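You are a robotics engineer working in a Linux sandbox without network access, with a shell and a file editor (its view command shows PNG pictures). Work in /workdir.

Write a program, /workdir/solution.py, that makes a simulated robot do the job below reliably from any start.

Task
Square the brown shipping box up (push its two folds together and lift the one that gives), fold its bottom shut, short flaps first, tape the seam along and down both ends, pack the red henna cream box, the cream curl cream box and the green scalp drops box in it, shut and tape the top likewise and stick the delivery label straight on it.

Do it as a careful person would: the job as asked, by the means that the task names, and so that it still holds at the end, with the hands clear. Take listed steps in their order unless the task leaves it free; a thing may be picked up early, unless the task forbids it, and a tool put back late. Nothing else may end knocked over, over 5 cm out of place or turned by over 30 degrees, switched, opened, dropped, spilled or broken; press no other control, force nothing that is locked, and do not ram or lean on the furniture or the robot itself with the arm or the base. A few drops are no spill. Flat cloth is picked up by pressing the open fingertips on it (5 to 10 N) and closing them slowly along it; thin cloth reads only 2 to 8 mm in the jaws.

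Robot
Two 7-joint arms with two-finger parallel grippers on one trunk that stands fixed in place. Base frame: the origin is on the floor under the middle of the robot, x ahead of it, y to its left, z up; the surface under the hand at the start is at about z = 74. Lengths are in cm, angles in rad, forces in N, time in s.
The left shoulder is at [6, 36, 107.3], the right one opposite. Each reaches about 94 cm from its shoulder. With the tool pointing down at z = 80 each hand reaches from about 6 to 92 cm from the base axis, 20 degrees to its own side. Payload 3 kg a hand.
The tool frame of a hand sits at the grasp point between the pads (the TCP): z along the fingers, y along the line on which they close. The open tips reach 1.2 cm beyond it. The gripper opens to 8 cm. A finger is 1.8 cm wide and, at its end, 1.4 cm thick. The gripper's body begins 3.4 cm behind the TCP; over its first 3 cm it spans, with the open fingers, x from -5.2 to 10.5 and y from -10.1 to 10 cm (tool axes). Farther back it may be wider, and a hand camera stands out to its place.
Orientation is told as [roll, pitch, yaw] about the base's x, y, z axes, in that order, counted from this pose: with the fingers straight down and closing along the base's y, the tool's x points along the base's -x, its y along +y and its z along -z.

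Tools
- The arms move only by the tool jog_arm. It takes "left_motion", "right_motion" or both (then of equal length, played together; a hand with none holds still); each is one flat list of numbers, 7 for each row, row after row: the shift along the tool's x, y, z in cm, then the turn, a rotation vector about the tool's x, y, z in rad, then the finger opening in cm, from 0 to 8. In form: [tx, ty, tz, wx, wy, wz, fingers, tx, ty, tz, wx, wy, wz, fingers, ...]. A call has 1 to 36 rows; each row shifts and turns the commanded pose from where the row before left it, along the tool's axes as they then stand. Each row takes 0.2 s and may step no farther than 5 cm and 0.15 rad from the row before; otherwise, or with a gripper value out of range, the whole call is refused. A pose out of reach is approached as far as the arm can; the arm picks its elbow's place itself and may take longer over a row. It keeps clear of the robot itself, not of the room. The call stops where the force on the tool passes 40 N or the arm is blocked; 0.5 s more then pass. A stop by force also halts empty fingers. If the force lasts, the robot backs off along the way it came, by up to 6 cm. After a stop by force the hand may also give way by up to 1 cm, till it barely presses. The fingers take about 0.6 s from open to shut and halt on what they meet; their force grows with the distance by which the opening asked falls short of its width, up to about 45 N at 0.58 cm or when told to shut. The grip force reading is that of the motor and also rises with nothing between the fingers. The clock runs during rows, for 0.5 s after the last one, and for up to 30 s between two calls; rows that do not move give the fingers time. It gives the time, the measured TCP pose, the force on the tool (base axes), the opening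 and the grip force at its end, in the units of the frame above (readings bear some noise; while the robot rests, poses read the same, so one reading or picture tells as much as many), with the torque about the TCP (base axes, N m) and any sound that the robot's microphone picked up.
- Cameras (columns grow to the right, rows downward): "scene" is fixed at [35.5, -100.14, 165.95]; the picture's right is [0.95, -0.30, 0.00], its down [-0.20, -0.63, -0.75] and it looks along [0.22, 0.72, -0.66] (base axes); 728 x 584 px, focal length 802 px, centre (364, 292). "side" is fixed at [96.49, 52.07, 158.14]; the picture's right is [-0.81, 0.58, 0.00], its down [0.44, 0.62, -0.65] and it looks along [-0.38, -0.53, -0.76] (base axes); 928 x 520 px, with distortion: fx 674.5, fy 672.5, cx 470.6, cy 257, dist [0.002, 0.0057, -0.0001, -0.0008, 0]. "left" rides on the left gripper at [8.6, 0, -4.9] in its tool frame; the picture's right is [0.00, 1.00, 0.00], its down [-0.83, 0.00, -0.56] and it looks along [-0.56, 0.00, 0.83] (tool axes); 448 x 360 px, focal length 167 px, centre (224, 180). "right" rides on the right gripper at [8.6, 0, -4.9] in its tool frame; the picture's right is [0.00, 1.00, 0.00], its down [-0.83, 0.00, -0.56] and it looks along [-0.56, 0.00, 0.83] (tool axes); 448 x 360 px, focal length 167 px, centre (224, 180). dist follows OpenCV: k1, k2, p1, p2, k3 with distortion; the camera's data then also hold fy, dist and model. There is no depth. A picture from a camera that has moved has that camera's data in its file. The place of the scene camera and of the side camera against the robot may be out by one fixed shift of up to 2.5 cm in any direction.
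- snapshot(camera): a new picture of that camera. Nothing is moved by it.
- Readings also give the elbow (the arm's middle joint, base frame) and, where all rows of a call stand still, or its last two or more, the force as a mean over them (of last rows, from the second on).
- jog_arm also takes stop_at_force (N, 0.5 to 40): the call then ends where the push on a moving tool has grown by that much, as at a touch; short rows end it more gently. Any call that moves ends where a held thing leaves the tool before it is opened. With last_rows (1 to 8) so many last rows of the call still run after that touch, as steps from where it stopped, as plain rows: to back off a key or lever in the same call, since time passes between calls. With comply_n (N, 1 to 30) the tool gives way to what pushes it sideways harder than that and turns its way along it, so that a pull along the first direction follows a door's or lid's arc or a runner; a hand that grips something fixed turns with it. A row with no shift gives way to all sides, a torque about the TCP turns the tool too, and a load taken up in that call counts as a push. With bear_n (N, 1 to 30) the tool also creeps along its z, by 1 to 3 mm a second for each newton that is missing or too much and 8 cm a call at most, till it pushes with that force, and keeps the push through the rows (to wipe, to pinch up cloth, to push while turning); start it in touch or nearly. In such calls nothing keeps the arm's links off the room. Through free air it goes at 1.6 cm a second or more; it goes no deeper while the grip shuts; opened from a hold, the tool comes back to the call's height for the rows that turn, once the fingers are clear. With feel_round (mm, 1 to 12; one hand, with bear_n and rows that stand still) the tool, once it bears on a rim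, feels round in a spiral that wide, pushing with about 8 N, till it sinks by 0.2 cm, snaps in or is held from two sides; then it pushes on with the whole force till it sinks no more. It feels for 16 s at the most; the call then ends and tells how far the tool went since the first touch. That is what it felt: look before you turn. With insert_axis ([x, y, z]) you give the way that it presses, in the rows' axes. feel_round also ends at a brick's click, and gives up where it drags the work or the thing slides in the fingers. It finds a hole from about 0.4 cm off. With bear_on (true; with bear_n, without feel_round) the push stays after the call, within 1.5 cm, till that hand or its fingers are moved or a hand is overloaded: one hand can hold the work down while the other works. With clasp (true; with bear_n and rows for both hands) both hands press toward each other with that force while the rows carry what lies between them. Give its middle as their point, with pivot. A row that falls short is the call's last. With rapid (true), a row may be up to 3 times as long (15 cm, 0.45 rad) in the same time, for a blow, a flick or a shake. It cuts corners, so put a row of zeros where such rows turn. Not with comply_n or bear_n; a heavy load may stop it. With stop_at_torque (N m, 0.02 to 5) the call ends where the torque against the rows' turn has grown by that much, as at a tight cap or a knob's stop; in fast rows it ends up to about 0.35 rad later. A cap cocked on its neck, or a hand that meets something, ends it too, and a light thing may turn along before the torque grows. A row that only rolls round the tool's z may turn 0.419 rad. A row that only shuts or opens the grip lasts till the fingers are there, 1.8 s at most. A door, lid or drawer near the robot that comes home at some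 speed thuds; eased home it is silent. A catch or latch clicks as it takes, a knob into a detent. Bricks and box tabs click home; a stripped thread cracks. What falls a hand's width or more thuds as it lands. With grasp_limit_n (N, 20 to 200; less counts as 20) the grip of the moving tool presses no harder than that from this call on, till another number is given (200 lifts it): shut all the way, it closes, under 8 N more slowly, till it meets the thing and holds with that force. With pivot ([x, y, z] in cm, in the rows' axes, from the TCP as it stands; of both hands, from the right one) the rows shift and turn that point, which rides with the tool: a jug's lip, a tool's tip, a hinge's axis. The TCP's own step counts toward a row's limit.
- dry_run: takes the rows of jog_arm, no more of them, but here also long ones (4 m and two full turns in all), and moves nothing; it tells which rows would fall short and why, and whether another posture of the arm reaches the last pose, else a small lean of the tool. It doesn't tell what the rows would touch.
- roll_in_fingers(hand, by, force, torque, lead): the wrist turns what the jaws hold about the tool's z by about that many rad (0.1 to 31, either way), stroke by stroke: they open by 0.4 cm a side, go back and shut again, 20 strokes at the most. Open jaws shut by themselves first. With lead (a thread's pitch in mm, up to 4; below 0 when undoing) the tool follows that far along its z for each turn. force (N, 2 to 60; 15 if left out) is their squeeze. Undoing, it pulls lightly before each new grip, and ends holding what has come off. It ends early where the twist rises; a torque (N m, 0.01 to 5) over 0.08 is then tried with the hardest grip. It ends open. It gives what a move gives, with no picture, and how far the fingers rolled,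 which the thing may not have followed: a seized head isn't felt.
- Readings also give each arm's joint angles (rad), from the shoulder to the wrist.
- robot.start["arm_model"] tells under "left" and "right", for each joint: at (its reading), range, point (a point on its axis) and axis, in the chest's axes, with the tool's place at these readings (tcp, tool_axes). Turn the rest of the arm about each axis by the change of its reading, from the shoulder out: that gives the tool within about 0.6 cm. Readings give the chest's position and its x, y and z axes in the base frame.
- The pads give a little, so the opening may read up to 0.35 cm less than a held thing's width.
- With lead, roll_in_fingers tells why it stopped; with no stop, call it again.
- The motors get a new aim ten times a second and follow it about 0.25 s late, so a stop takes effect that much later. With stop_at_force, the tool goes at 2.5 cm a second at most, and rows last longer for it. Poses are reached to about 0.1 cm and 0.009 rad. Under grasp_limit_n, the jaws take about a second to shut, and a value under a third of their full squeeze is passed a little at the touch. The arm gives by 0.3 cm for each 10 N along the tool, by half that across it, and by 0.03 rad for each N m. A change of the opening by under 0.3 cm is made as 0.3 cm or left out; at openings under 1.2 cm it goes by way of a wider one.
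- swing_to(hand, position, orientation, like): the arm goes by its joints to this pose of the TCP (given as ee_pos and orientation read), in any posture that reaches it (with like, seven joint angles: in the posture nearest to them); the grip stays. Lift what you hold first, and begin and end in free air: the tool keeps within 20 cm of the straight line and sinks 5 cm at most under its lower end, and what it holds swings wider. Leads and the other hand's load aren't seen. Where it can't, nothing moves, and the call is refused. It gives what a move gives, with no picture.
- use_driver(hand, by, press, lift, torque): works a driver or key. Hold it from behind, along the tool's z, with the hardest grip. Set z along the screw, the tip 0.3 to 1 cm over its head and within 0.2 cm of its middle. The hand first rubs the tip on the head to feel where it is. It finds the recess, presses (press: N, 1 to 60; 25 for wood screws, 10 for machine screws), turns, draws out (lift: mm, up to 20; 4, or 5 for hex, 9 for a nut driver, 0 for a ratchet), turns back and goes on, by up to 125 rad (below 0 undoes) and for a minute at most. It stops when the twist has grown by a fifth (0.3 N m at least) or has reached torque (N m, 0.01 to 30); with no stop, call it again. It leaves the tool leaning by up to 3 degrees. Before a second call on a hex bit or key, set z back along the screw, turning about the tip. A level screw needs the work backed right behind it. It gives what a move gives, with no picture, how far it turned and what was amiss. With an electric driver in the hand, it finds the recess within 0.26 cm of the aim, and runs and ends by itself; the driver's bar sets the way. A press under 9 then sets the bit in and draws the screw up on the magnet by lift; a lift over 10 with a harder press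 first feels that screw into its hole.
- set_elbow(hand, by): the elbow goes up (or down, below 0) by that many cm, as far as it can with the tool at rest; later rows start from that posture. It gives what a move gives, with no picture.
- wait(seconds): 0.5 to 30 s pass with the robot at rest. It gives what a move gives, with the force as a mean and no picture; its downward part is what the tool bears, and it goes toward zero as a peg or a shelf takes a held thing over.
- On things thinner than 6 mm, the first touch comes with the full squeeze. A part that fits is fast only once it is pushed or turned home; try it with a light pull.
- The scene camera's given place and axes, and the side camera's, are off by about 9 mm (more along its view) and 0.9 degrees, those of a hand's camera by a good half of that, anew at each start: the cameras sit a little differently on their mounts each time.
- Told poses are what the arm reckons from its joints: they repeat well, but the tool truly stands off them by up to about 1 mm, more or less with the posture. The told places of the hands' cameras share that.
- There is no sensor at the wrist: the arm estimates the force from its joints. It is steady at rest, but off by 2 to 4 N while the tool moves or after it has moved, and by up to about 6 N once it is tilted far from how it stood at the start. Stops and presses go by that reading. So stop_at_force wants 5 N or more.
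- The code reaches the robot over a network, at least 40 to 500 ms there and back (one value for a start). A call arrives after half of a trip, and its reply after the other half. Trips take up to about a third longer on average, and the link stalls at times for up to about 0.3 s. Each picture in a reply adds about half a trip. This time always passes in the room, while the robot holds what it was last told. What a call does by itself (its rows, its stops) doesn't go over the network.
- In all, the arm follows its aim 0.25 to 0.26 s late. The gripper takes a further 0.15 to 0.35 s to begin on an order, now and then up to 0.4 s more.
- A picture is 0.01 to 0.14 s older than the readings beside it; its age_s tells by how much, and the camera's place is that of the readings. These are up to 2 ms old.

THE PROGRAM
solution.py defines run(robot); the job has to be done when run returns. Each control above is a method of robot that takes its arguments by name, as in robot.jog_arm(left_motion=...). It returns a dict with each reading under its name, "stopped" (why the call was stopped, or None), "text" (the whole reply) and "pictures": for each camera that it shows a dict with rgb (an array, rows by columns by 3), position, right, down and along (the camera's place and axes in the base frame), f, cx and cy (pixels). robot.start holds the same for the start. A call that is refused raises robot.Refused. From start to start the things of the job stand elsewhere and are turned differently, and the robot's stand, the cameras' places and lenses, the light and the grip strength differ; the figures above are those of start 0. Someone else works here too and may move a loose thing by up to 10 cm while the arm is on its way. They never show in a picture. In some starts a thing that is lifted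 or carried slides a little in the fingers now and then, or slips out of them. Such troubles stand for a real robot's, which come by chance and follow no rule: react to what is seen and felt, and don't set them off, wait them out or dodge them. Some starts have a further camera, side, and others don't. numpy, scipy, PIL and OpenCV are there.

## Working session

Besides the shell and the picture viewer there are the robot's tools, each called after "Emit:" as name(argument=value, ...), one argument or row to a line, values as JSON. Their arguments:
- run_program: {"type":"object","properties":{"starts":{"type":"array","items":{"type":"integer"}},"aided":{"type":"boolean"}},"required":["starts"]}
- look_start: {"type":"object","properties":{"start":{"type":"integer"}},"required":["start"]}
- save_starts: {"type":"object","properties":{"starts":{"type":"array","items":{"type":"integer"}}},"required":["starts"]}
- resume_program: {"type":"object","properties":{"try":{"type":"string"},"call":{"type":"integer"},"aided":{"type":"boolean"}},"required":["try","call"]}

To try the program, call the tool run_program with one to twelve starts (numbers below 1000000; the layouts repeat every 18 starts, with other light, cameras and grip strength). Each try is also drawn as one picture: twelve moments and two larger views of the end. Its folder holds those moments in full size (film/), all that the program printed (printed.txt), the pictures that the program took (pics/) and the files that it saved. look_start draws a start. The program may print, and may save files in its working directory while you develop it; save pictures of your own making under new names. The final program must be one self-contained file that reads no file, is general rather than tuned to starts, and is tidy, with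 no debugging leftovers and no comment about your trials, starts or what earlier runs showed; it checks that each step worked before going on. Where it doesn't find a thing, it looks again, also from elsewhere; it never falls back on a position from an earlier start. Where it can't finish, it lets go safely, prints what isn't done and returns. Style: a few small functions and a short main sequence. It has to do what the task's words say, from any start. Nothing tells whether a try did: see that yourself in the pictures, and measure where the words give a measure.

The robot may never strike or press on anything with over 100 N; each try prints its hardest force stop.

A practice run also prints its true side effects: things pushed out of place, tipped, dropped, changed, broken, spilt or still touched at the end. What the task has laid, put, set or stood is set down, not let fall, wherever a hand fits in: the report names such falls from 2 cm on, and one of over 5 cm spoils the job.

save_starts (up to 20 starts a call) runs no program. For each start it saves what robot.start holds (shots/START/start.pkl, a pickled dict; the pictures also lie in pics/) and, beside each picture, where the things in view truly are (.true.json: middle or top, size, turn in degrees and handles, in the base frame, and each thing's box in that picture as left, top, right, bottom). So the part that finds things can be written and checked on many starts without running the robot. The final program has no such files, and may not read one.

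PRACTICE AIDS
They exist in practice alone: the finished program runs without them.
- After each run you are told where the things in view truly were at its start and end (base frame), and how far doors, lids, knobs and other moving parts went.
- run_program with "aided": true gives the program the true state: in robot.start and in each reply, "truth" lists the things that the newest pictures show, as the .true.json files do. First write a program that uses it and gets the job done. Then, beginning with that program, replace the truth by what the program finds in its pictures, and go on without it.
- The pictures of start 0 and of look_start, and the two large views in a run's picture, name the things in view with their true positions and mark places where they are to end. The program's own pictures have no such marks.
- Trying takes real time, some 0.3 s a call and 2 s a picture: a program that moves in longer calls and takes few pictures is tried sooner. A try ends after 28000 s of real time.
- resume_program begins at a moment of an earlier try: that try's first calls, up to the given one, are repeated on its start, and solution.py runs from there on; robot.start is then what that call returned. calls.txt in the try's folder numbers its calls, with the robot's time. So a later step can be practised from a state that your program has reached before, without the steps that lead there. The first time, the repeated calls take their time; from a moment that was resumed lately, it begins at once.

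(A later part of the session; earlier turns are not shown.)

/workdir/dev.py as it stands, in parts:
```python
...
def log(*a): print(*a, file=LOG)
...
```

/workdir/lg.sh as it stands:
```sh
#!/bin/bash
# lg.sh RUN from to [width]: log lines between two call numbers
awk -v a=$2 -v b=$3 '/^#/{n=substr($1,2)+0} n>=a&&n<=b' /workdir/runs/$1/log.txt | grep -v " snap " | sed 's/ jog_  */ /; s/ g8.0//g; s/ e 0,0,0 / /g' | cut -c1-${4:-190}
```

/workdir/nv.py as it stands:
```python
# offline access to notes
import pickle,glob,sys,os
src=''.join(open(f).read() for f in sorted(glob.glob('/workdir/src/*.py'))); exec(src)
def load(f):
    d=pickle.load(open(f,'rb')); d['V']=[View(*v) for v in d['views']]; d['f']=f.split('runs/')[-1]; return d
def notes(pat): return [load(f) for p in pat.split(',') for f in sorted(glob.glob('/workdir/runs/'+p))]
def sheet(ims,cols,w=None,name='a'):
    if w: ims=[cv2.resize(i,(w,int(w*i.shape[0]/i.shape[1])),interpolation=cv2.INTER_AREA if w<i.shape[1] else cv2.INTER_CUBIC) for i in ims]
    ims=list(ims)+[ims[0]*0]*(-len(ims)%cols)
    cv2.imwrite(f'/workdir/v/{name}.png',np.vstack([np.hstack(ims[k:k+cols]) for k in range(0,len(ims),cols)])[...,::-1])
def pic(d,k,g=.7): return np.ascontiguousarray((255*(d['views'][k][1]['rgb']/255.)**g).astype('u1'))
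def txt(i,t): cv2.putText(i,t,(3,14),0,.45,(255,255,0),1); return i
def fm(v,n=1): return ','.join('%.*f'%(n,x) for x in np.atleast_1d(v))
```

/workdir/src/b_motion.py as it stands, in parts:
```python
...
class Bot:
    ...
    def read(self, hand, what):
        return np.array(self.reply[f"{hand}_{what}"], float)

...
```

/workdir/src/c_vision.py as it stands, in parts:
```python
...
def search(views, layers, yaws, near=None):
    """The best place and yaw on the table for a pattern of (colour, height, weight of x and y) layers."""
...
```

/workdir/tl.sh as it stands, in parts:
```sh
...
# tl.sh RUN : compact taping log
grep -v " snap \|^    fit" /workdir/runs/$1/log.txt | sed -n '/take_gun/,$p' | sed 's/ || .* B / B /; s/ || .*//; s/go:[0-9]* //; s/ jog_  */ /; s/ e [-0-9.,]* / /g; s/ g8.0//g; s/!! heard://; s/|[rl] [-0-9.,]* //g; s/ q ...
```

```bash
cd /workdir; ./lg.sh 063_start12 258 290 220; echo; ./lg.sh 063_start8 236 300 170
```

```text
#258 pick:720 |r 48.0,-48.0,108.0 F 0,1,2
#259 close_in:678 |l 51.2,7.6,102.6 e -0.1,0.1,-0.1 F 1,1,0
#260 close_in:681 |l 65.3,13.3,93.3 e -0.1,0.1,0 F 1,1,-3 g4.0
    fit red 65.4,13.2,-5.1 q1.00 err -0.02,0.04,-0.06 t0.0
#262 close_in:681 |l 65.3,13.3,86.2 e -0.1,0,-0.1 F 1,1,-1 g4.0
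    fit red 65.4,13.2,-5.2 q1.00 err 0,-0.02,-0.18 t0.0
#264 slide:699 |l 65.4,13.3,79.3 e 0,0.1,0 F 1,0,1 g4.0
#265 slide:700 |l 65.3,13.2,78.8 e -0.1,0,1.0 F 1,0,0 g4.0 !! stopped in row 6 (left hand): F changed by as much as was asked
#266 slide:702 |l 65.3,13.2,78.8 F 0,1,6 g4.0
#267 slide:705 |l 65.4,13.2,78.8 e 2.0,-1.0,0 F 1,0,1 g4.0 !! stopped in row 2 (left hand): F passed its limit at 40 N (the readings are from after the stop)
XX go:163 <- slide:705 <- pick:723 <- pack_carton:1096 <- <lambda>:1197 Trouble('stopped in row 2 (left hand): the force on the tool passed its limit at 40 N (the readings are from after the stop); the commanded pose is 
#269 let_go:1175 |l 65.3,13.2,83.8 F 1,1,-1 g4.0 |r 47.9,-48.0,113.0 F 0,0,0
#270 let_go:1177 |l 65.3,13.2,108.0 e -0.1,0,0 F 1,1,-2 |r 48.0,-48.0,113.0 e 0,-0.1,0 F 1,0,1
#271 let_go:1178 swin  |l 48.0,25.0,108.0 e  F 1,0,0
#272 let_go:1178 swin  |r 48.0,-48.0,108.0 e  F 0,0,2
#273 watch:651 |l 48.0,25.0,108.0 e -0.1,0,0 F 0,0,-1 |r 48.0,-48.0,108.0 F 0,0,2
#274 watch:652 |l 50.9,7.7,102.7 e 0,0,-0.1 F 0,1,0 |r 50.9,-35.3,102.8 e 0,0.1,0 F 0,0,1
    box 84.25 54.0,-13.9,-19.9,-1.8,0.6,0.6,0.9,-2.1 q0.76 err 0.1,0.1,-0.9,0
#277 packed:1078 |l 50.9,7.7,102.7 e 0,0,-0.1 F 1,1,0
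#278 packed:1079 |l 53.1,-16.3,97.0 e -0.1,0.1,-0.2 F 0,1,-1
    packed 1.9,-0.5 85.0 0.2537313432835821
#280 tour:599 |l 47.9,25.0,114.1 e -0.1,0,0.1 F 1,1,-2 |r 47.9,-48.1,114.0 e -0.1,-0.1,0 F -1,0,0 ||  B 51.4,-22.2,79.2 y161 t90
#283 tour:599 |l 54.0,12.1,106.9 e 0,0.1,-0.1 F 0,0,-2 |r 60.1,-30.0,107.0 e 0.1,0,0 F -1,0,2 || W=88 B 51.4,-22.2,79.2 y161 t90
#286 tour:599 |l 62.0,3.0,111.9 e 0,0,-0.1 F 1,1,-1 |r 62.0,-40.1,112.0 e 0,-0.1,0 F -1,1,0
#289 tour:599 |l 60.0,12.1,106.0 e 0,0.1,0 F 0,1,-2 |r 60.0,-42.1,106.0 e 0,-0.1,0 F -2,2,2

#237 check_tape:1060 |l 41.2,1.9,108.8 e 0,0.1,0.1 F -1,-0,-2 |r 72.1,-11.2,106.6 e -0.1,-0.2,0 F 1,0,1
#239 check_tape:1062 |r 73.0,-28.1,108.7 e -0.1,-0.1,0 F 1,1,0
== 6 turning the box over call 239 t 501
#240 watch:651 |l 41.2,1.9,108.8 e 0,0.1,0.1 F -1,-1,-2 |r 73.0,-28.1,108.6 e -0.1,-0.1,0 F 0,0,-0
#241 watch:652 |l 50.2,7.3,111.2 e 0,0.1,0.1 F -2,1,0 |r 50.1,-35.8,111.2 e -0.2,0,0.1 F 2,0,0
    box 92.65 53.2,-14.3,31.1,2.8,89.6,89.7,86.6,88.9 q0.82 err 0,0.1,0.1,0.2
#244 shift_box:918 |l 46.8,-3.7,89.9 e -0.1,0,0.1 F 1,2,-1 g5.0 |r 59.5,-24.8,89.8 e -0.2,0,0 F 2,0,-1 g5.0
#245 shift_box:919 |l 47.9,-5.4,89.8 e -0.1,0.1,0 F -2,4,-1 g5.0 |r 58.5,-23.2,89.8 e -0.1,-0.2,0 F 5,-3,0 g5.0 || W=88 B 57.4,-21.9,87.6 y31 t90
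#246 shift_box:920 |l 57.4,-4.2,89.9 e 0,0.1,0.1 F -1,2,0 g5.0 |r 50.5,-23.8,89.9 e -0.1,-0.1,0.1 F 1,-4,-1 g5.0 || W=88 B 49.6,-21.7,87.6 y-19 t90
#247 shift_box:921 |l 60.3,4.3,101.8 F -1,0,0 g5.0 |r 47.5,-32.3,101.8 e -0.2,0,0 F 3,-1,-2 g5.0
#248 watch:651 |l 60.4,4.3,107.1 e 0.1,0,0 F -1,-1,-1 g5.0 |r 47.6,-32.3,107.2 e -0.1,0,0.1 F 4,0,0 g5.0
#249 watch:652 |l 51.0,7.5,111.2 e 0.1,0,0 F 1,0,0 |r 50.9,-35.5,111.2 e -0.1,0,0 F 3,0,-1
    box 92.65 52.7,-13.6,-19.1,1.9,89.7,89.4,86.6,87.7 q0.72 err 0,0,-0.1,-0.4
#252 turn_over:960 swin  |l 59.2,3.6,99.4 e  F -1,1,0
#253 turn_over:960 swin  |r 47.1,-31.2,99.4 e  F 3,-3,1
#254 roll:946 |l 57.0,-2.6,87.5 e 0,0.1,-0.1 F -0,2,0 g5.0 |r 49.3,-24.9,87.5 e 0,0,-0.1 F 2,-2,0 g5.0
#255 roll:947 |l 56.7,-4.0,87.6 e 0.3,0.5,0 F 2,9,2 g5.0 |r 49.9,-23.4,87.6 e -0.1,-0.4,0 F -1,-13,1 g5.0 || W=88 B 49.7,-21.6,87.6 y-19 t90
#256 roll:948 |l 59.9,-5.0,87.3 e 0.3,0.5,-0.1 F 3,9,2 g5.0 |r 53.1,-24.5,87.3 e -0.1,-0.4,-0.1 F -1,-10,-2 g5.0 || W=88 B 53.7,-23.0,88.1 y57 t90
#257 roll:949 |l 59.9,-5.1,86.1 e 0.4,0.4,0.2 F 2,8,5 g5.0 |r 53.1,-24.6,85.9 e -0.1,-0.5,0 F -1,-11,-1 g5.0 || W=88 B 53.7,-23.1,86.6 y66 t89
#258 roll:950 |l 61.0,-1.3,90.8 e 0,0,-0.1 F -0,1,-1 g5.0 |r 51.8,-28.3,90.9 e 0.1,0,0 F 4,-1,-2 g5.0 || W=88 B 53.6,-23.0,86.3 y71 t88
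#259 roll:946 |l 58.4,-3.0,86.4 e 0.1,0,0 F -2,1,0 g5.0 |r 50.6,-25.2,86.4 F 2,-2,0 g5.0
#260 roll:947 |l 58.0,-4.3,86.4 e 0.3,0.6,0 F 1,11,2 g5.0 |r 51.2,-23.9,86.4 e -0.1,-0.5,0 F -1,-14,3 g5.1 || W=88 B 53.8,-23.0,86.4 y71 t88
#261 roll:948 |l 57.4,-4.2,82.8 e 0.2,0.5,-0.1 F -2,10,2 g5.1 |r 50.8,-23.8,82.8 e 0,-0.5,-0.1 F 2,-11,0 g5.1 || W=88 B 51.4,-22.3,80.8 y160 t90
#262 roll:949 |l 57.5,-4.2,81.4 e 0.3,0.5,0 F 1,12,1 g5.0 |r 50.7,-23.6,81.5 e -0.1,-0.3,0.1 F 1,-10,4 g5.0 || W=88 B 51.9,-22.3,79.2 y161 t90
#263 roll:950 |l 58.6,-0.5,86.3 e 0,0,-0.1 F -1,0,1 g5.0 |r 49.3,-27.5,86.3 e 0,0,-0.1 F 3,-1,-2 g5.0 || W=88 B 51.8,-22.3,79.2 y161 t90
#264 turn_over:963 |l 58.7,7.5,96.3 e 0,0,-0.1 F -1,2,1 |r 49.3,-35.4,96.4 F 5,-1,-1
#265 turn_over:964 swin  |l 48.1,24.9,108.0 e  F -2,-2,-3
#266 turn_over:964 swin  |r 48.0,-48.0,108.0 e  F -1,1,1
#267 watch:651 |l 48.0,25.0,108.0 F -1,-1,-2 |r 48.0,-48.0,108.0 F -1,1,1
#268 watch:652 |l 51.0,7.5,102.8 e 0,0,0.1 F 0,1,-0 |r 51.0,-35.5,102.8 F 2,0,0
    box 84.25 54.3,-14.0,-19.1,-2.8,-1.7,-0.4,-0.2,0.7 q0.70 err 0,0,-0.1,-0.9
== 7 packing the green carton call 270 t 565
#271 watch:651 |l 51.0,7.5,102.8 e 0,0,0.1 F 0,1,-1 |r 51.0,-35.5,102.8 F 0,0,0
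#272 watch:652 |l 51.2,7.5,102.8 e -0.1,0,0 F -1,-1,-2 |r 51.4,-35.5,102.8 e 0.1,0,0.1 F 1,1,1
    box 84.25 54.3,-14.0,-19.3,-2.9,-1.0,-0.7,-0.2,0.2 q0.67 err -0.1,0,-0.3,-1.0
#275 pick:720 |r 48.0,-48.0,108.0 F 0,0,1
#276 close_in:678 |l 51.2,7.5,102.8 e -0.1,0,0.1 F 0,1,0
#277 close_in:681 |l 51.9,16.4,93.2 e 0,0,0.1 F -1,0,-2 g5.5
    fit green 51.9,19.1,-91.2 q0.55 err -0.21,-0.04,-0.18 t0.0
XX guess:608 <- find:630 <- close_in:682 <- pick:725 <- pack_carton:1096 <- <lambda>:1197 Trouble('the green was not found')
#280 let_go:1175 |l 51.9,16.4,98.2 e -0.1,0,0.1 F 1,0,-4 g5.5 |r 48.0,-48.0,113.0 F 0,0,1
#281 let_go:1177 |l 51.9,16.4,108.0 e -0.1,0,0 F 0,-1,-2 |r 48.0,-48.0,113.0 F 0,-1,1
#282 let_go:1178 swin  |l 48.0,25.0,108.0 e  F 0,-1,-2
#283 let_go:1178 swin  |r 48.0,-48.0,108.0 e  F -0,1,1
#284 watch:651 |l 48.0,25.0,108.0 F 0,-1,-2 |r 48.0,-48.0,108.0 F -1,1,1
#285 watch:652 |l 51.3,7.5,102.7 e 0,0,-0.1 F -1,2,-2 |r 51.3,-35.5,102.8 F 2,1,1
    box 84.25 54.3,-14.0,-19.2,-2.8,-2.0,-0.4,-0.3,1.0 q0.71 err 0,0,-0.2,-0.8
#288 packed:1078 |l 51.3,7.5,102.7 e 0,0,-0.1 F -1,2,-2
#289 packed:1079 |l 53.4,-16.5,97.1 e -0.1,0,-0.2 F -0,-1,0
    packed -3.1,0 90.0 0.0
#291 tour:599 |l 47.9,25.0,114.1 e -0.1,0,0.1 F 0,-2,-2 |r 47.9,-48.0,114.0 e -0.1,0,0 F -1,2,1 ||  B 51.8,-22.3,79.2 y161 t90
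#294 tour:599 |l 54.0,12.0,107.0 F -2,1,0 |r 59.9,-29.9,106.9 e -0.1,0.1,-0.1 F -0,0,1 || W=88 B 51.8,-22.3,79.2 y161 t90
#297 tour:599 |l 62.0,3.0,111.9 e 0,0,-0.1 F 0,1,-1 |r 62.0,-40.0,112.0 F 0,1,2
#300 tour:599 |l 59.9,12.0,106.0 e -0.1,0,0 F -1,-2,-1 |r 60.0,-42.0,106.0 F 0,0,0
```

```bash
cd /workdir; python3 - <<'E'
import re,glob
for f in sorted(glob.glob('runs/0[56]*/log.txt')):
    cur=[];out=[]
    for l in open(f):
        m=re.search(r'^#(\d+) (\w+).* H ([-\d.]+),([-\d.]+),([-\d.]+) t(\w+)',l)
        if m and m.group(2) in('pick','set_aside','pack_carton'): cur.append((int(m.group(1)),*map(float,m.group(3,4,5)),m.group(6)))
        elif cur and l.startswith('#') and ' snap ' not in l:
            import numpy as np
            a=np.array([c[1:4] for c in cur]); d=np.ptp(a,0)
            out.append('%d:%s'%(cur[0][0],'ok' if d.max()<.35 else ' '.join('%.1f,%.1f/%s'%(c[1],c[3],c[4]) for c in cur))); cur=[]
    if out: print(f.split('/')[1],out)
E
grep -h "fit.*q0\.[0-4]" runs/059*/log.txt runs/063*/log.txt | cut -c1-90 | head -50
```

```text
059_start13 ['25:ok']
059_start14 ['25:ok', '41:ok']
059_start16 ['45:ok', '61:ok', '88:ok']
059_start2 ['25:ok', '207:ok', '228:ok', '249:ok']
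063_start1 ['25:2.7,0.9/0 2.7,0.9/0 2.7,1.0/0 2.7,1.3/0', '41:ok', '210:ok', '362:ok', '385:ok', '422:ok']
063_start12 ['221:ok', '244:ok', '315:ok']
063_start13 ['25:ok']
063_start14 ['25:ok', '41:ok', '71:ok']
063_start16 ['45:ok', '61:ok', '88:ok']
063_start3 ['45:ok', '61:ok']
063_start6 ['45:ok', '72:ok']
063_start8 ['25:ok', '51:ok', '315:ok', '338:ok', '361:ok', '398:ok']
    fit red 60.9,19.0,-118.8 q0.43 err 3.01,5.55,0.15 t0.0
    fit flat 54.1,-27.8,-81.0 q0.04 err -1.51,-0.64,-46.88 t0.0
    fit label 98.6,-37.6,38.4 q0.17 err 12.35,-29.33,26.39 t4.1
    fit flat 72.1,-24.5,-80.5 q0.49 err -0.05,0.15,-1.43 t0.0
    fit flat 55.9,-13.3,-84.7 q0.44 err -0.13,0.02,-2.25 t0.0
    fit flat 56.2,-13.1,-83.3 q0.49 err 0.13,0.15,-0.85 t0.0
    fit cream 38.5,17.7,-89.7 q0.00 err 6.33,-3.85,-1.74 t0.0
    fit cream 32.6,22.7,-87.8 q0.13 err 2.37,0.06,-0.81 t0.0
    fit flat 56.9,-17.3,-71.4 q0.49 err 0.02,0.11,-0.69 t0.1
    fit flat 56.9,-17.3,-71.4 q0.49 err 0.03,0.12,-0.70 t0.1
    fit red 41.5,22.1,-150.4 q0.28 err 7.66,4.37,-0.43 t0.0
    fit gun 26.9,-62.3,69.6 q0.42 err -1.60,-0.56,-20.41 t0.1
    fit gun 26.8,-62.3,69.4 q0.42 err -1.63,-0.56,-20.56 t0.1
    fit gun 26.2,-62.6,67.8 q0.36 err -1.04,-0.30,-18.20 t0.0
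    fit gun 23.9,-62.1,85.6 q0.42 err -3.43,0.18,-0.43 t0.0
    fit gun 23.8,-62.1,85.8 q0.43 err -3.52,0.14,-0.17 t0.0
    fit gun 23.3,-68.5,-94.5 q0.37 err -4.00,-6.20,-0.54 t0.0
    fit gun 23.3,-68.5,-94.6 q0.37 err -4.01,-6.23,-0.56 t0.0
    fit gun 26.2,-62.5,67.6 q0.32 err -1.07,-0.25,-18.43 t0.0
    fit gun 23.3,-69.1,-94.4 q0.48 err -4.00,-6.79,-0.37 t0.0
    fit gun 23.3,-68.5,-94.3 q0.37 err -3.98,-6.20,-0.25 t0.0
    fit gun 23.3,-68.5,-94.3 q0.37 err -3.98,-6.23,-0.34 t0.0
    fit gun 26.0,-62.5,66.3 q0.36 err -1.30,-0.25,-19.70 t0.0
    fit gun 23.8,-62.1,85.5 q0.43 err -3.46,0.17,-0.53 t0.0
    fit gun 23.8,-62.1,85.9 q0.42 err -3.53,0.14,-0.06 t0.0
    fit gun 23.8,-62.1,85.5 q0.42 err -3.47,0.14,-0.48 t0.0
    fit label 98.7,-37.7,40.7 q0.20 err 12.45,-29.41,28.73 t4.7
    fit cream 105.1,-39.0,9.4 q0.02 err 57.39,-53.03,61.41 t6.4
    fit label 103.3,-38.5,6.2 q0.18 err 23.08,-41.26,9.19 t4.4
    fit cream 63.3,-0.4,-15.5 q0.00 err -6.73,-1.76,0.53 t0.0
```

```bash
cd /workdir; grep -v " snap " runs/063_start6/log.txt | awk '/^#/{n=substr($1,2)+0} n>=150&&n<=236' | grep "box \|==\|XX\|shift_box:920\|taped" | sed 's/ jog_  */ /; s/ e [-0-9.,]* / /g' | cut -c1-200; echo; ./lg.sh 063_start8 545 560 260
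```

```text
    box 92.65 53.4,-14.1,-26.2,1.9,90.0,89.5,46.8,46.8 q0.76 err 0.1,0,-0.2,-0.3
#155 shift_box:920 |l 48.8,-5.0,89.8 F -2,3,-1 g5.0 |r 59.3,-22.9,89.9 F 0,-2,-2 g5.0 || W=88 bb=49 fb=48 lb=100 rb=100 B 56.8,-22.4,87.6 y30 t90
    box 92.65 52.8,-14.7,30.1,2.7,90.0,89.0,46.4,46.9 q0.81 err 0,0,0.1,0.4
XX check_gun:983 <- tape:1027 Trouble('the tape gun has slid in the fingers')
    box 92.65 48.5,-18.6,24.2,2.3,90.4,89.0,49.7,50.6 q0.80 err 0,-0.1,0.2,0.3
#210 shift_box:920 |l 43.8,-7.6,89.7 F -2,3,0 g5.0 |r 54.3,-25.4,89.8 F 0,-2,-4 g5.0 || W=88 bb=52 fb=52 lb=94 rb=95 B 53.0,-24.2,87.6 y30 t90
    box 92.65 49.0,-16.6,30.0,2.5,90.4,89.2,49.8,50.3 q0.78 err 0,0,0,0.4
#218 shift_box:920 |l 44.0,-7.8,89.6 F -3,2,1 g5.0 |r 54.4,-25.7,89.8 F 1,-2,-2 g5.0 || W=88 bb=52 fb=52 lb=94 rb=95 B 53.1,-24.5,87.6 y30 t90
    box 92.65 49.1,-16.8,30.3,2.7,90.4,89.3,49.8,50.5 q0.79 err 0.1,0,0.3,0.5
#226 shift_box:920 |l 44.0,-7.8,89.5 F -3,0,1 g5.0 |r 54.4,-25.8,89.7 F 0,-0,-1 g5.0
    box 92.65 49.2,-16.9,30.5,2.5,90.4,89.4,49.9,50.3 q0.79 err 0.1,0,0.5,0.7
#234 shift_box:920 |l 44.1,-7.8,89.6 F -1,1,-2 g5.0 |r 54.5,-25.8,89.8 F 3,-3,-2 g5.0 || W=88 bb=52 fb=52 lb=94 rb=95 B 53.1,-24.6,87.6 y30 t90
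XX bring_box:933 <- tape:1021 Trouble('the box could not be brought into place')

#545 watch:652 |l 50.4,7.5,102.7 e -0.1,0.1,-0.1 F -1,0,-1 |r 50.4,-35.7,102.8 e -0.1,-0.1,0.1 F 2,2,0
    box 84.25 53.5,-14.2,29.3,-0.7,90.0,90.9,88.0,89.9 q0.93 err 0,0,0.3,0.4
#548 shift_box:918 |l 47.4,-3.2,81.2 e 0,0.2,-0.2 F -1,2,-1 g5.0 |r 59.5,-25.1,81.5 e 0,-0.1,0.1 F 3,2,0 g5.0
#549 shift_box:919 |l 48.5,-5.1,81.2 e 0,0.1,-0.2 F -0,2,0 g5.0 |r 58.5,-23.2,81.5 e 0,-0.1,0.1 F 3,0,0 g5.0
#550 shift_box:920 |l 57.9,-7.4,81.3 e 0,0.2,-0.1 F -1,4,1 g5.0 |r 46.1,-24.5,81.4 e -0.1,-0.2,0 F 2,0,0 g5.0 || W=89 bt=90 ft=90 lt=90 rt=90 B 46.3,-22.5,79.2 y145 t90
#551 shift_box:921 |l 63.1,-0.1,93.3 e -0.1,0.1,-0.1 F -1,0,0 g5.0 |r 40.9,-31.9,93.5 e 0,-0.1,0.1 F 2,1,-2 g5.0
#552 watch:651 |l 63.1,-0.1,98.7 e -0.1,0,-0.1 F -1,-1,0 g5.0 |r 41.0,-31.9,98.7 F 3,1,-1 g5.0
#553 watch:652 |l 49.0,5.7,102.7 e -0.1,0.2,-0.1 F 0,2,-2 |r 49.1,-37.5,102.8 e 0,0,0.1 F 1,1,1
    box 84.25 51.1,-15.3,-35.0,-1.7,90.1,91.0,89.6,87.6 q0.92 err 0,0,0,-0.4
#556 take_label:1118 |l 74.0,-7.3,99.9 e -5.5,2.8,0.4 F -1,1,-1 g4.0 q0.5,1.1,0.2,0.5,-0.1,1.5,-0.6 |r 48.6,-42.1,105.2 e 0.6,5.9,-2.8 F 0,1,0 q-0.8,-0.4,0.6,2.5,0.3,1.0,-1.2 !! left hand out of reach, approached as far as the arm can: row 8 (row 8: the arm is
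XX go:167 <- take_label:1118 <- stick_label:1139 Trouble('a pose is out of reach')
#558 let_go:1175 |l 73.8,-7.0,101.9 e -0.1,-0.1,-3.1 F 1,1,-2 g4.0 q0.5,1.1,0.1,0.5,0,1.5,-0.6 |r 48.5,-42.2,107.7 e 0.1,0.1,-2.5 F -0,1,0 q-0.8,-0.4,0.6,2.4,0.3,1.1,-1.2 !! left hand out of reach, approached as far as the arm can: row 2 (row 2: the arm is str
#559 let_go:1177 |l 73.6,-6.9,102.8 e -0.2,0.1,-5.2 F 1,1,-3 g4.0 q0.5,1.1,0.1,0.5,0,1.5,-0.6 |r 48.5,-42.2,107.8 e 0,0,-0.2 F 1,2,0 q-0.8,-0.4,0.6,2.4,0.3,1.1,-1.2 !! left hand out of reach, approached as far as the arm can: row 1 (row 1: the arm is stretched
#560 let_go:1178 swin  |l 48.0,25.0,108.0 e  F 1,-1,0 g4.0
```

```bash
cd /workdir; python3 - <<'E'
import pickle,glob
last=None
for f in sorted(glob.glob('/workdir/runs/063_start3/n*.pkl')):
    d=pickle.load(open(f,'rb')); t=d['truth'].get('delivery label',{}); v=(t.get('centre'),t.get('yaw'),t.get('tilt'))
    if v!=last: print(f[-14:],v,t.get('n')); last=v
E
grep "==\|XX" runs/063_start3/log.txt | cut -c1-140 | head -20; ./lg.sh 063_start3 100 122 150
```

```text
015_survey.pkl ([77.9, 1.1, 81.5], -84.0, 0) 15
3/n100_box.pkl ([78.1, 1.1, 82.5], -84.0, 0) 100
== 0 finding the things call 0 t 0
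XX survey:619 Trouble('not everything on the table was recognised')
== 1 making room call 35 t 53
== 2 squaring up call 79 t 138
== 3 standing the box call 100 t 183
== 4 folding the bottom call 112 t 214
== 5 taping the bottom call 134 t 261
XX check_gun:983 <- take_gun:1000 <- tape:1023 Trouble('the tape gun has slid in the fingers')
XX check_gun:983 <- take_gun:1000 <- tape:1023 Trouble('the tape gun has slid in the fingers')
XX check_gun:983 <- take_gun:1000 <- tape:1023 Trouble('the tape gun has slid in the fingers')
XX check_gun:983 <- take_gun:1000 <- tape:1023 Trouble('the tape gun has slid in the fingers')
    box None 58.7,-11.8,-94.3,9.8,29.8,2.4,2.2,-5.3 q0.84 err 0.3,0.1,-0.3,-0.5
== 3 standing the box call 100 t 183
#101 stand_up:837 |l 44.2,2.4,108.5 e 0,0.1,0.1 F 0,0,-2 g6.0 |r 48.0,-48.0,107.9 e 0,0,-0.1 F 1,0,3
#102 stand_up:838 |l 42.8,-10.7,91.4 e 0.1,0,0 F 1,-4,-1 g6.0
#103 stand_up:839 |l 47.3,-10.9,91.5 e 0.1,0,0.1 F 1,-4,-1 g6.0
#104 stand_up:840 |l 47.3,-10.9,91.5 e 0.1,0,0.1 F 1,-4,0 g0.3
#105 stand_up:846 |l 55.7,-6.2,102.2 e 0,0,0.1 F 0,2,-2 g0.3 || W=77 bb=-3 fb=-5 lb=29
#106 stand_up:848 |l 55.7,-6.2,99.3 e 0.1,0.1,0.3 F -1,0,-1 g0.3 !! stopped in row 1 (left hand): F changed by as much as was asked || W=77 fb=-5 lb=2
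#107 stand_up:849 |l 55.7,-6.2,99.3 F -1,0,-1 g3.0
#108 stand_up:850 |l 55.7,-6.3,112.0 e 0,-0.1,0 F -1,0,-2 g3.0
#109 watch:651 |l 55.7,-6.3,112.0 e 0,-0.1,0 F -1,0,-2 g3.0 |r 48.0,-48.0,107.9 F -1,0,2
#110 watch:652 |l 49.0,7.4,111.2 e 0,-0.1,0 F -1,-1,-2 |r 49.0,-35.5,111.2 F 2,0,4
    box 92.65 51.9,-13.6,-25.0,12.9,26.9,1.4,-1.6,0 q0.73 err 0,0.2,0,-0.1
== 4 folding the bottom call 112 t 214
#113 watch:651 |l 49.0,7.4,111.2 e 0,-0.1,0 F -1,-1,-2 |r 49.0,-35.5,111.2 F 2,0,4
#114 watch:652 |l 48.9,7.9,111.2 e 0,-0.1,0.1 F 0,0,-2 |r 48.9,-35.0,111.2 F -1,-2,3
    box 92.65 51.9,-13.6,-25.0,13.1,26.6,2.8,-1.6,0 q0.75 err 0,0.2,0,0.1
#117 fold_short_flaps:869 |l 32.8,-7.7,98.4 e 0,-0.2,0 F 0,-1,0 |r 71.0,-19.6,98.3 e 0,0,-0.1 F 1,0,2
#118 fold_short_flaps:870 |l 40.5,-11.2,90.3 e 0.1,-0.1,0.2 F 2,0,3 |r 63.2,-16.1,90.1 e -0.1,0,0.1 F -1,-2,6 || W=88 bb=-3 lb=114 rb=130 B 46.7,-21.0
#119 fold_short_flaps:872 |l 40.4,-11.2,90.1 e -0.1,-0.1,0 F 0,-1,-1 g2.7 |r 63.3,-16.0,90.0 F -3,2,4 g2.5 || W=86 lb=145 rb=148 B 47.5,-21.5,87.6 y-2
#120 fold_short_flaps:873 wait 
#121 fold_short_flaps:874 |l 37.1,-9.7,105.2 e 0,-0.1,0 F 0,-1,-2 |r 66.7,-17.6,105.2 F 0,-1,2 || W=88 lb=99 rb=100 B 47.4,-21.4,87.6 y-25 t90
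#122 watch:651 |l 37.1,-9.7,107.2 e -0.1,-0.2,0.1 F 1,0,-1 |r 66.7,-17.6,107.2 F -2,-1,5
```

```bash
cd /workdir; ./lg.sh 063_start3 52 99 130 | grep -v "^    fit\|close_in:678"; python3 - <<'E'
exec(open('/workdir/nv.py').read())
d=notes('063_start3/n100_box.pkl')[0]
print(d['truth']['label feeder'],d['truth']['delivery label'])
s=notes('063_start3/n035_survey.pkl')[0]
sheet([pic(d,0),pic(s,4)],2,640)
E
```

```text
#52 pick:720 |r 48.0,-48.0,108.0 F 1,-1,3
#54 close_in:681 |l 61.2,2.2,92.7 e 0,0.1,0 F -1,1,-2 g7.0
#56 close_in:681 |l 61.2,2.2,84.2 e 0,0.1,0 F 0,1,-1 g7.0
#58 pick:729 |l 61.1,2.1,79.7 e 0,0,0.1 F -1,1,-2 g7.0
#59 pick:730 |l 61.1,2.1,76.7 e 0,0.1,0 F 0,-0,-1 g7.0
#60 pick:732 |l 61.1,2.1,76.7 e 0,0.1,0 F 0,0,-0 g5.0
#61 pick:736 |l 61.1,2.1,88.0 e 0,0.1,0 F 0,1,-2 g5.0 H 2.7,0,0.9 t0
#62 set_aside:748 |l 61.1,2.1,88.0 F 0,1,-2 g5.0 H 2.7,0,0.9 t0
#63 set_aside:749 |l 43.1,16.5,79.2 e 0.1,0.2,0 F -0,0,-2 g5.0 H 2.7,0,0.9 t0
#64 set_aside:750 |l 43.1,16.5,76.7 e 0.1,0.2,0 F 0,-0,-2 g5.0 H 2.7,0,0.9 t0
#65 set_aside:751 |l 43.0,16.5,76.7 e 0,0.1,0 F -1,-0,-1 g6.9
#66 set_aside:753 |l 43.0,16.4,92.0 e 0,0.1,0 F 0,0,-1 g6.9
#68 make_room:770 |l 48.0,25.0,108.1 e 0,0,0.1 F 1,1,-2 g6.9
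#70 close_in:681 |r 51.6,-16.9,101.2 e 0.1,0,0.1 F 1,-1,3
#72 close_in:681 |r 51.4,-16.7,91.2 e 0,0.1,0.1 F 1,0,2
#74 slide:699 |r 51.5,-16.8,77.2 e 0.1,0,0.1 F 0,-1,3
#75 slide:700 |r 51.6,-16.7,76.6 e 0.1,0.1,1.0 F 0,0,2 !! stopped in row 6 (right hand): F changed by as much as was asked
#76 slide:702 |r 51.6,-16.7,76.6 F -2,-3,14
#77 slide:705 |r 58.0,-26.0,76.6 F -2,0,11
#78 slide:707 |r 57.9,-26.0,100.1 e -0.1,0,-0.5 F 0,0,1
== 2 squaring up call 79 t 138
#81 close_in:681 |l 59.4,-0.5,99.5 F -1,1,-2 g5.0 |r 56.1,-45.4,99.6 e 0,-0.1,0.1 F 0,0,4 g5.0
#84 close_in:681 |l 59.5,-0.4,91.5 e 0.1,0,0 F -0,0,-2 g5.0 |r 56.3,-45.3,91.6 e 0,0,0.1 F 0,1,3 g5.0
#87 square_up:806 |l 59.5,-0.1,75.6 e 0,0,0.1 F -1,0,-1 g5.0 |r 56.3,-45.1,75.7 e 0,-0.1,0.2 F 1,0,2 g5.0
#88 square_up:809 |l 59.8,-1.3,75.5 e 0.5,1.2,0 F 0,24,4 g5.1 |r 56.4,-43.8,75.7 e 0,-1.1,0.2 F -2,-26,2 g5.0 || W=2 B 58.8,-14.1,
#89 square_up:810 |l 59.9,3.4,75.6 e 0.2,0.2,0.1 F 1,4,2 g5.0 |r 57.5,-27.7,91.0 e 0,0,0.1 F 2,-4,2 g5.0 || W=88 B 58.5,-13.9,74.2
#90 square_up:810 |l 59.9,3.5,75.6 e 0.2,0.2,0.1 F 0,4,-1 g5.0 |r 57.6,-27.0,91.0 e 0,-0.1,0.1 F 0,-2,1 g5.0 || W=90 B 58.5,-14.1,
#91 square_up:812 |r 57.6,-26.5,88.3 e 0,-0.2,0.1 F 0,-6,3 g5.0 || W=95 B 58.5,-14.5,74.2 y-94 t0
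#92 square_up:813 |r 57.7,-26.5,87.9 e 0.1,-0.2,-0.3 F -3,-8,14 g5.0 || W=96 B 58.5,-14.6,74.2 y-94 t0
#93 square_up:814 |l 48.1,11.4,80.1 e 0,0.1,0.1 F -2,1,0 g0.0 || W=91 B 58.6,-12.3,74.2 y-94 t0
#94 square_up:815 |l 45.7,2.8,80.8 e -0.1,0.7,-0.2 F -12,25,-3 g0.0 || W=92 bb=-4 lb=59 B 58.8,-12.4,75.4 y-94 t6
#95 square_up:816 |l 48.1,11.8,80.0 F -1,-1,-2 g0.0 || W=90 lb=29 B 58.7,-12.3,74.2 y-94 t0
#96 square_up:817 |l 48.3,12.3,101.0 e 0,0.1,0 F 0,0,-2 g0.0 |r 57.2,-32.5,99.5 e 0,0.1,-1.5 F 0,0,2 g5.0 || W=80 fb=-3 lb=29 B 58
#97 watch:651 |l 48.3,12.3,107.2 e 0,0.1,0.1 F 0,-1,-3 g0.0 |r 57.2,-32.5,107.1 e 0,0,-0.1 F 1,-0,2 g5.0
#98 watch:652 |l 55.5,7.5,111.2 e 0.1,0.1,0.1 F -1,0,-2 |r 55.4,-35.6,111.0 e 0,0,-0.1 F 1,-1,2
{'name': 'label feeder', 'centre': [80.5, 1.4, 77.7], 'size': [12.0, 11.8, 7.5], 'yaw': -84.0, 'tilt': 0, 'foot_top_z': [74.0, 81.5], 'n': 100} {'name': 'delivery label', 'centre': [78.1, 1.1, 82.5], 'size': [7.6, 11.4, 0.0], 'yaw': -84.0, 'tilt': 0, 'foot_top_z': [81.5, 83.5], 'n': 100}
```

View /workdir/v/a.png

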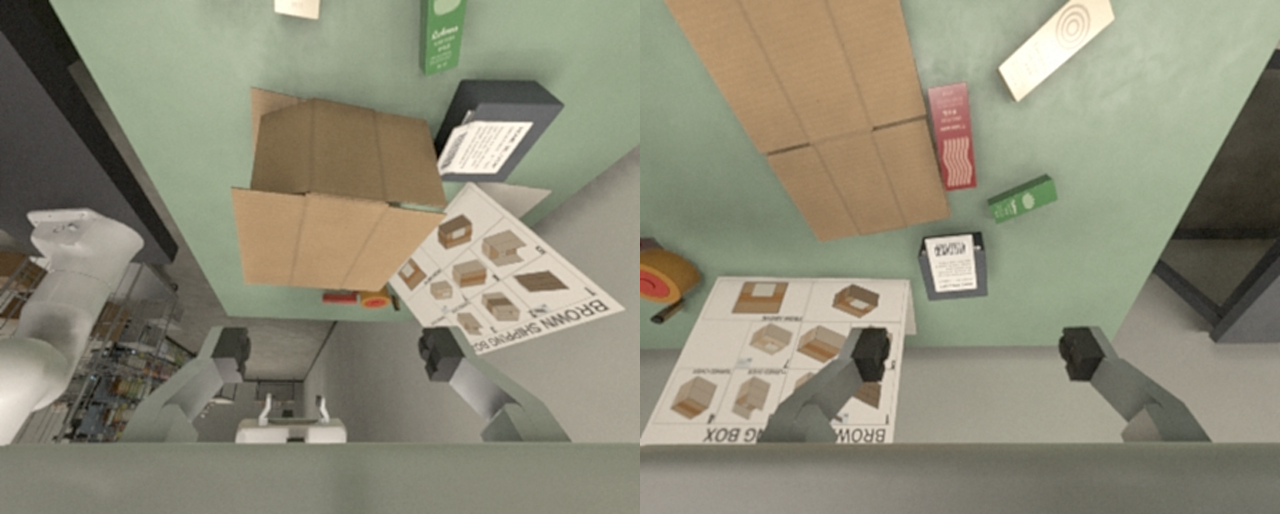

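```bash
cd /workdir; ls runs/070_start13/pics | head -40; python3 - <<'E'
exec(open('/workdir/nv.py').read())
fs=sorted(glob.glob('/workdir/runs/070_start13/pics/*right.png'))[2:5]+sorted(glob.glob('/workdir/runs/069_start13/pics/*right.png'))[-3:]
print(fs)
sheet([np.ascontiguousarray((255*(cv2.imread(f)[...,::-1]/255.)**.6).astype('u1')) for f in fs],3)
E
```

```text
136_right.json
136_right.png
139_left.json
139_left.png
140_right.json
140_right.png
148_left.json
148_left.png
149_right.json
149_right.png
155_right.json
155_right.png
157_right.json
157_right.png
162_right.json
162_right.png
202_left.json
202_left.png
203_right.json
203_right.png
206_left.json
206_left.png
208_right.json
208_right.png
['/workdir/runs/070_start13/pics/149_right.png', '/workdir/runs/070_start13/pics/155_right.png', '/workdir/runs/070_start13/pics/157_right.png', '/workdir/runs/069_start13/pics/157_right.png', '/workdir/runs/069_start13/pics/161_right.png', '/workdir/runs/069_start13/pics/253_right.png']
```

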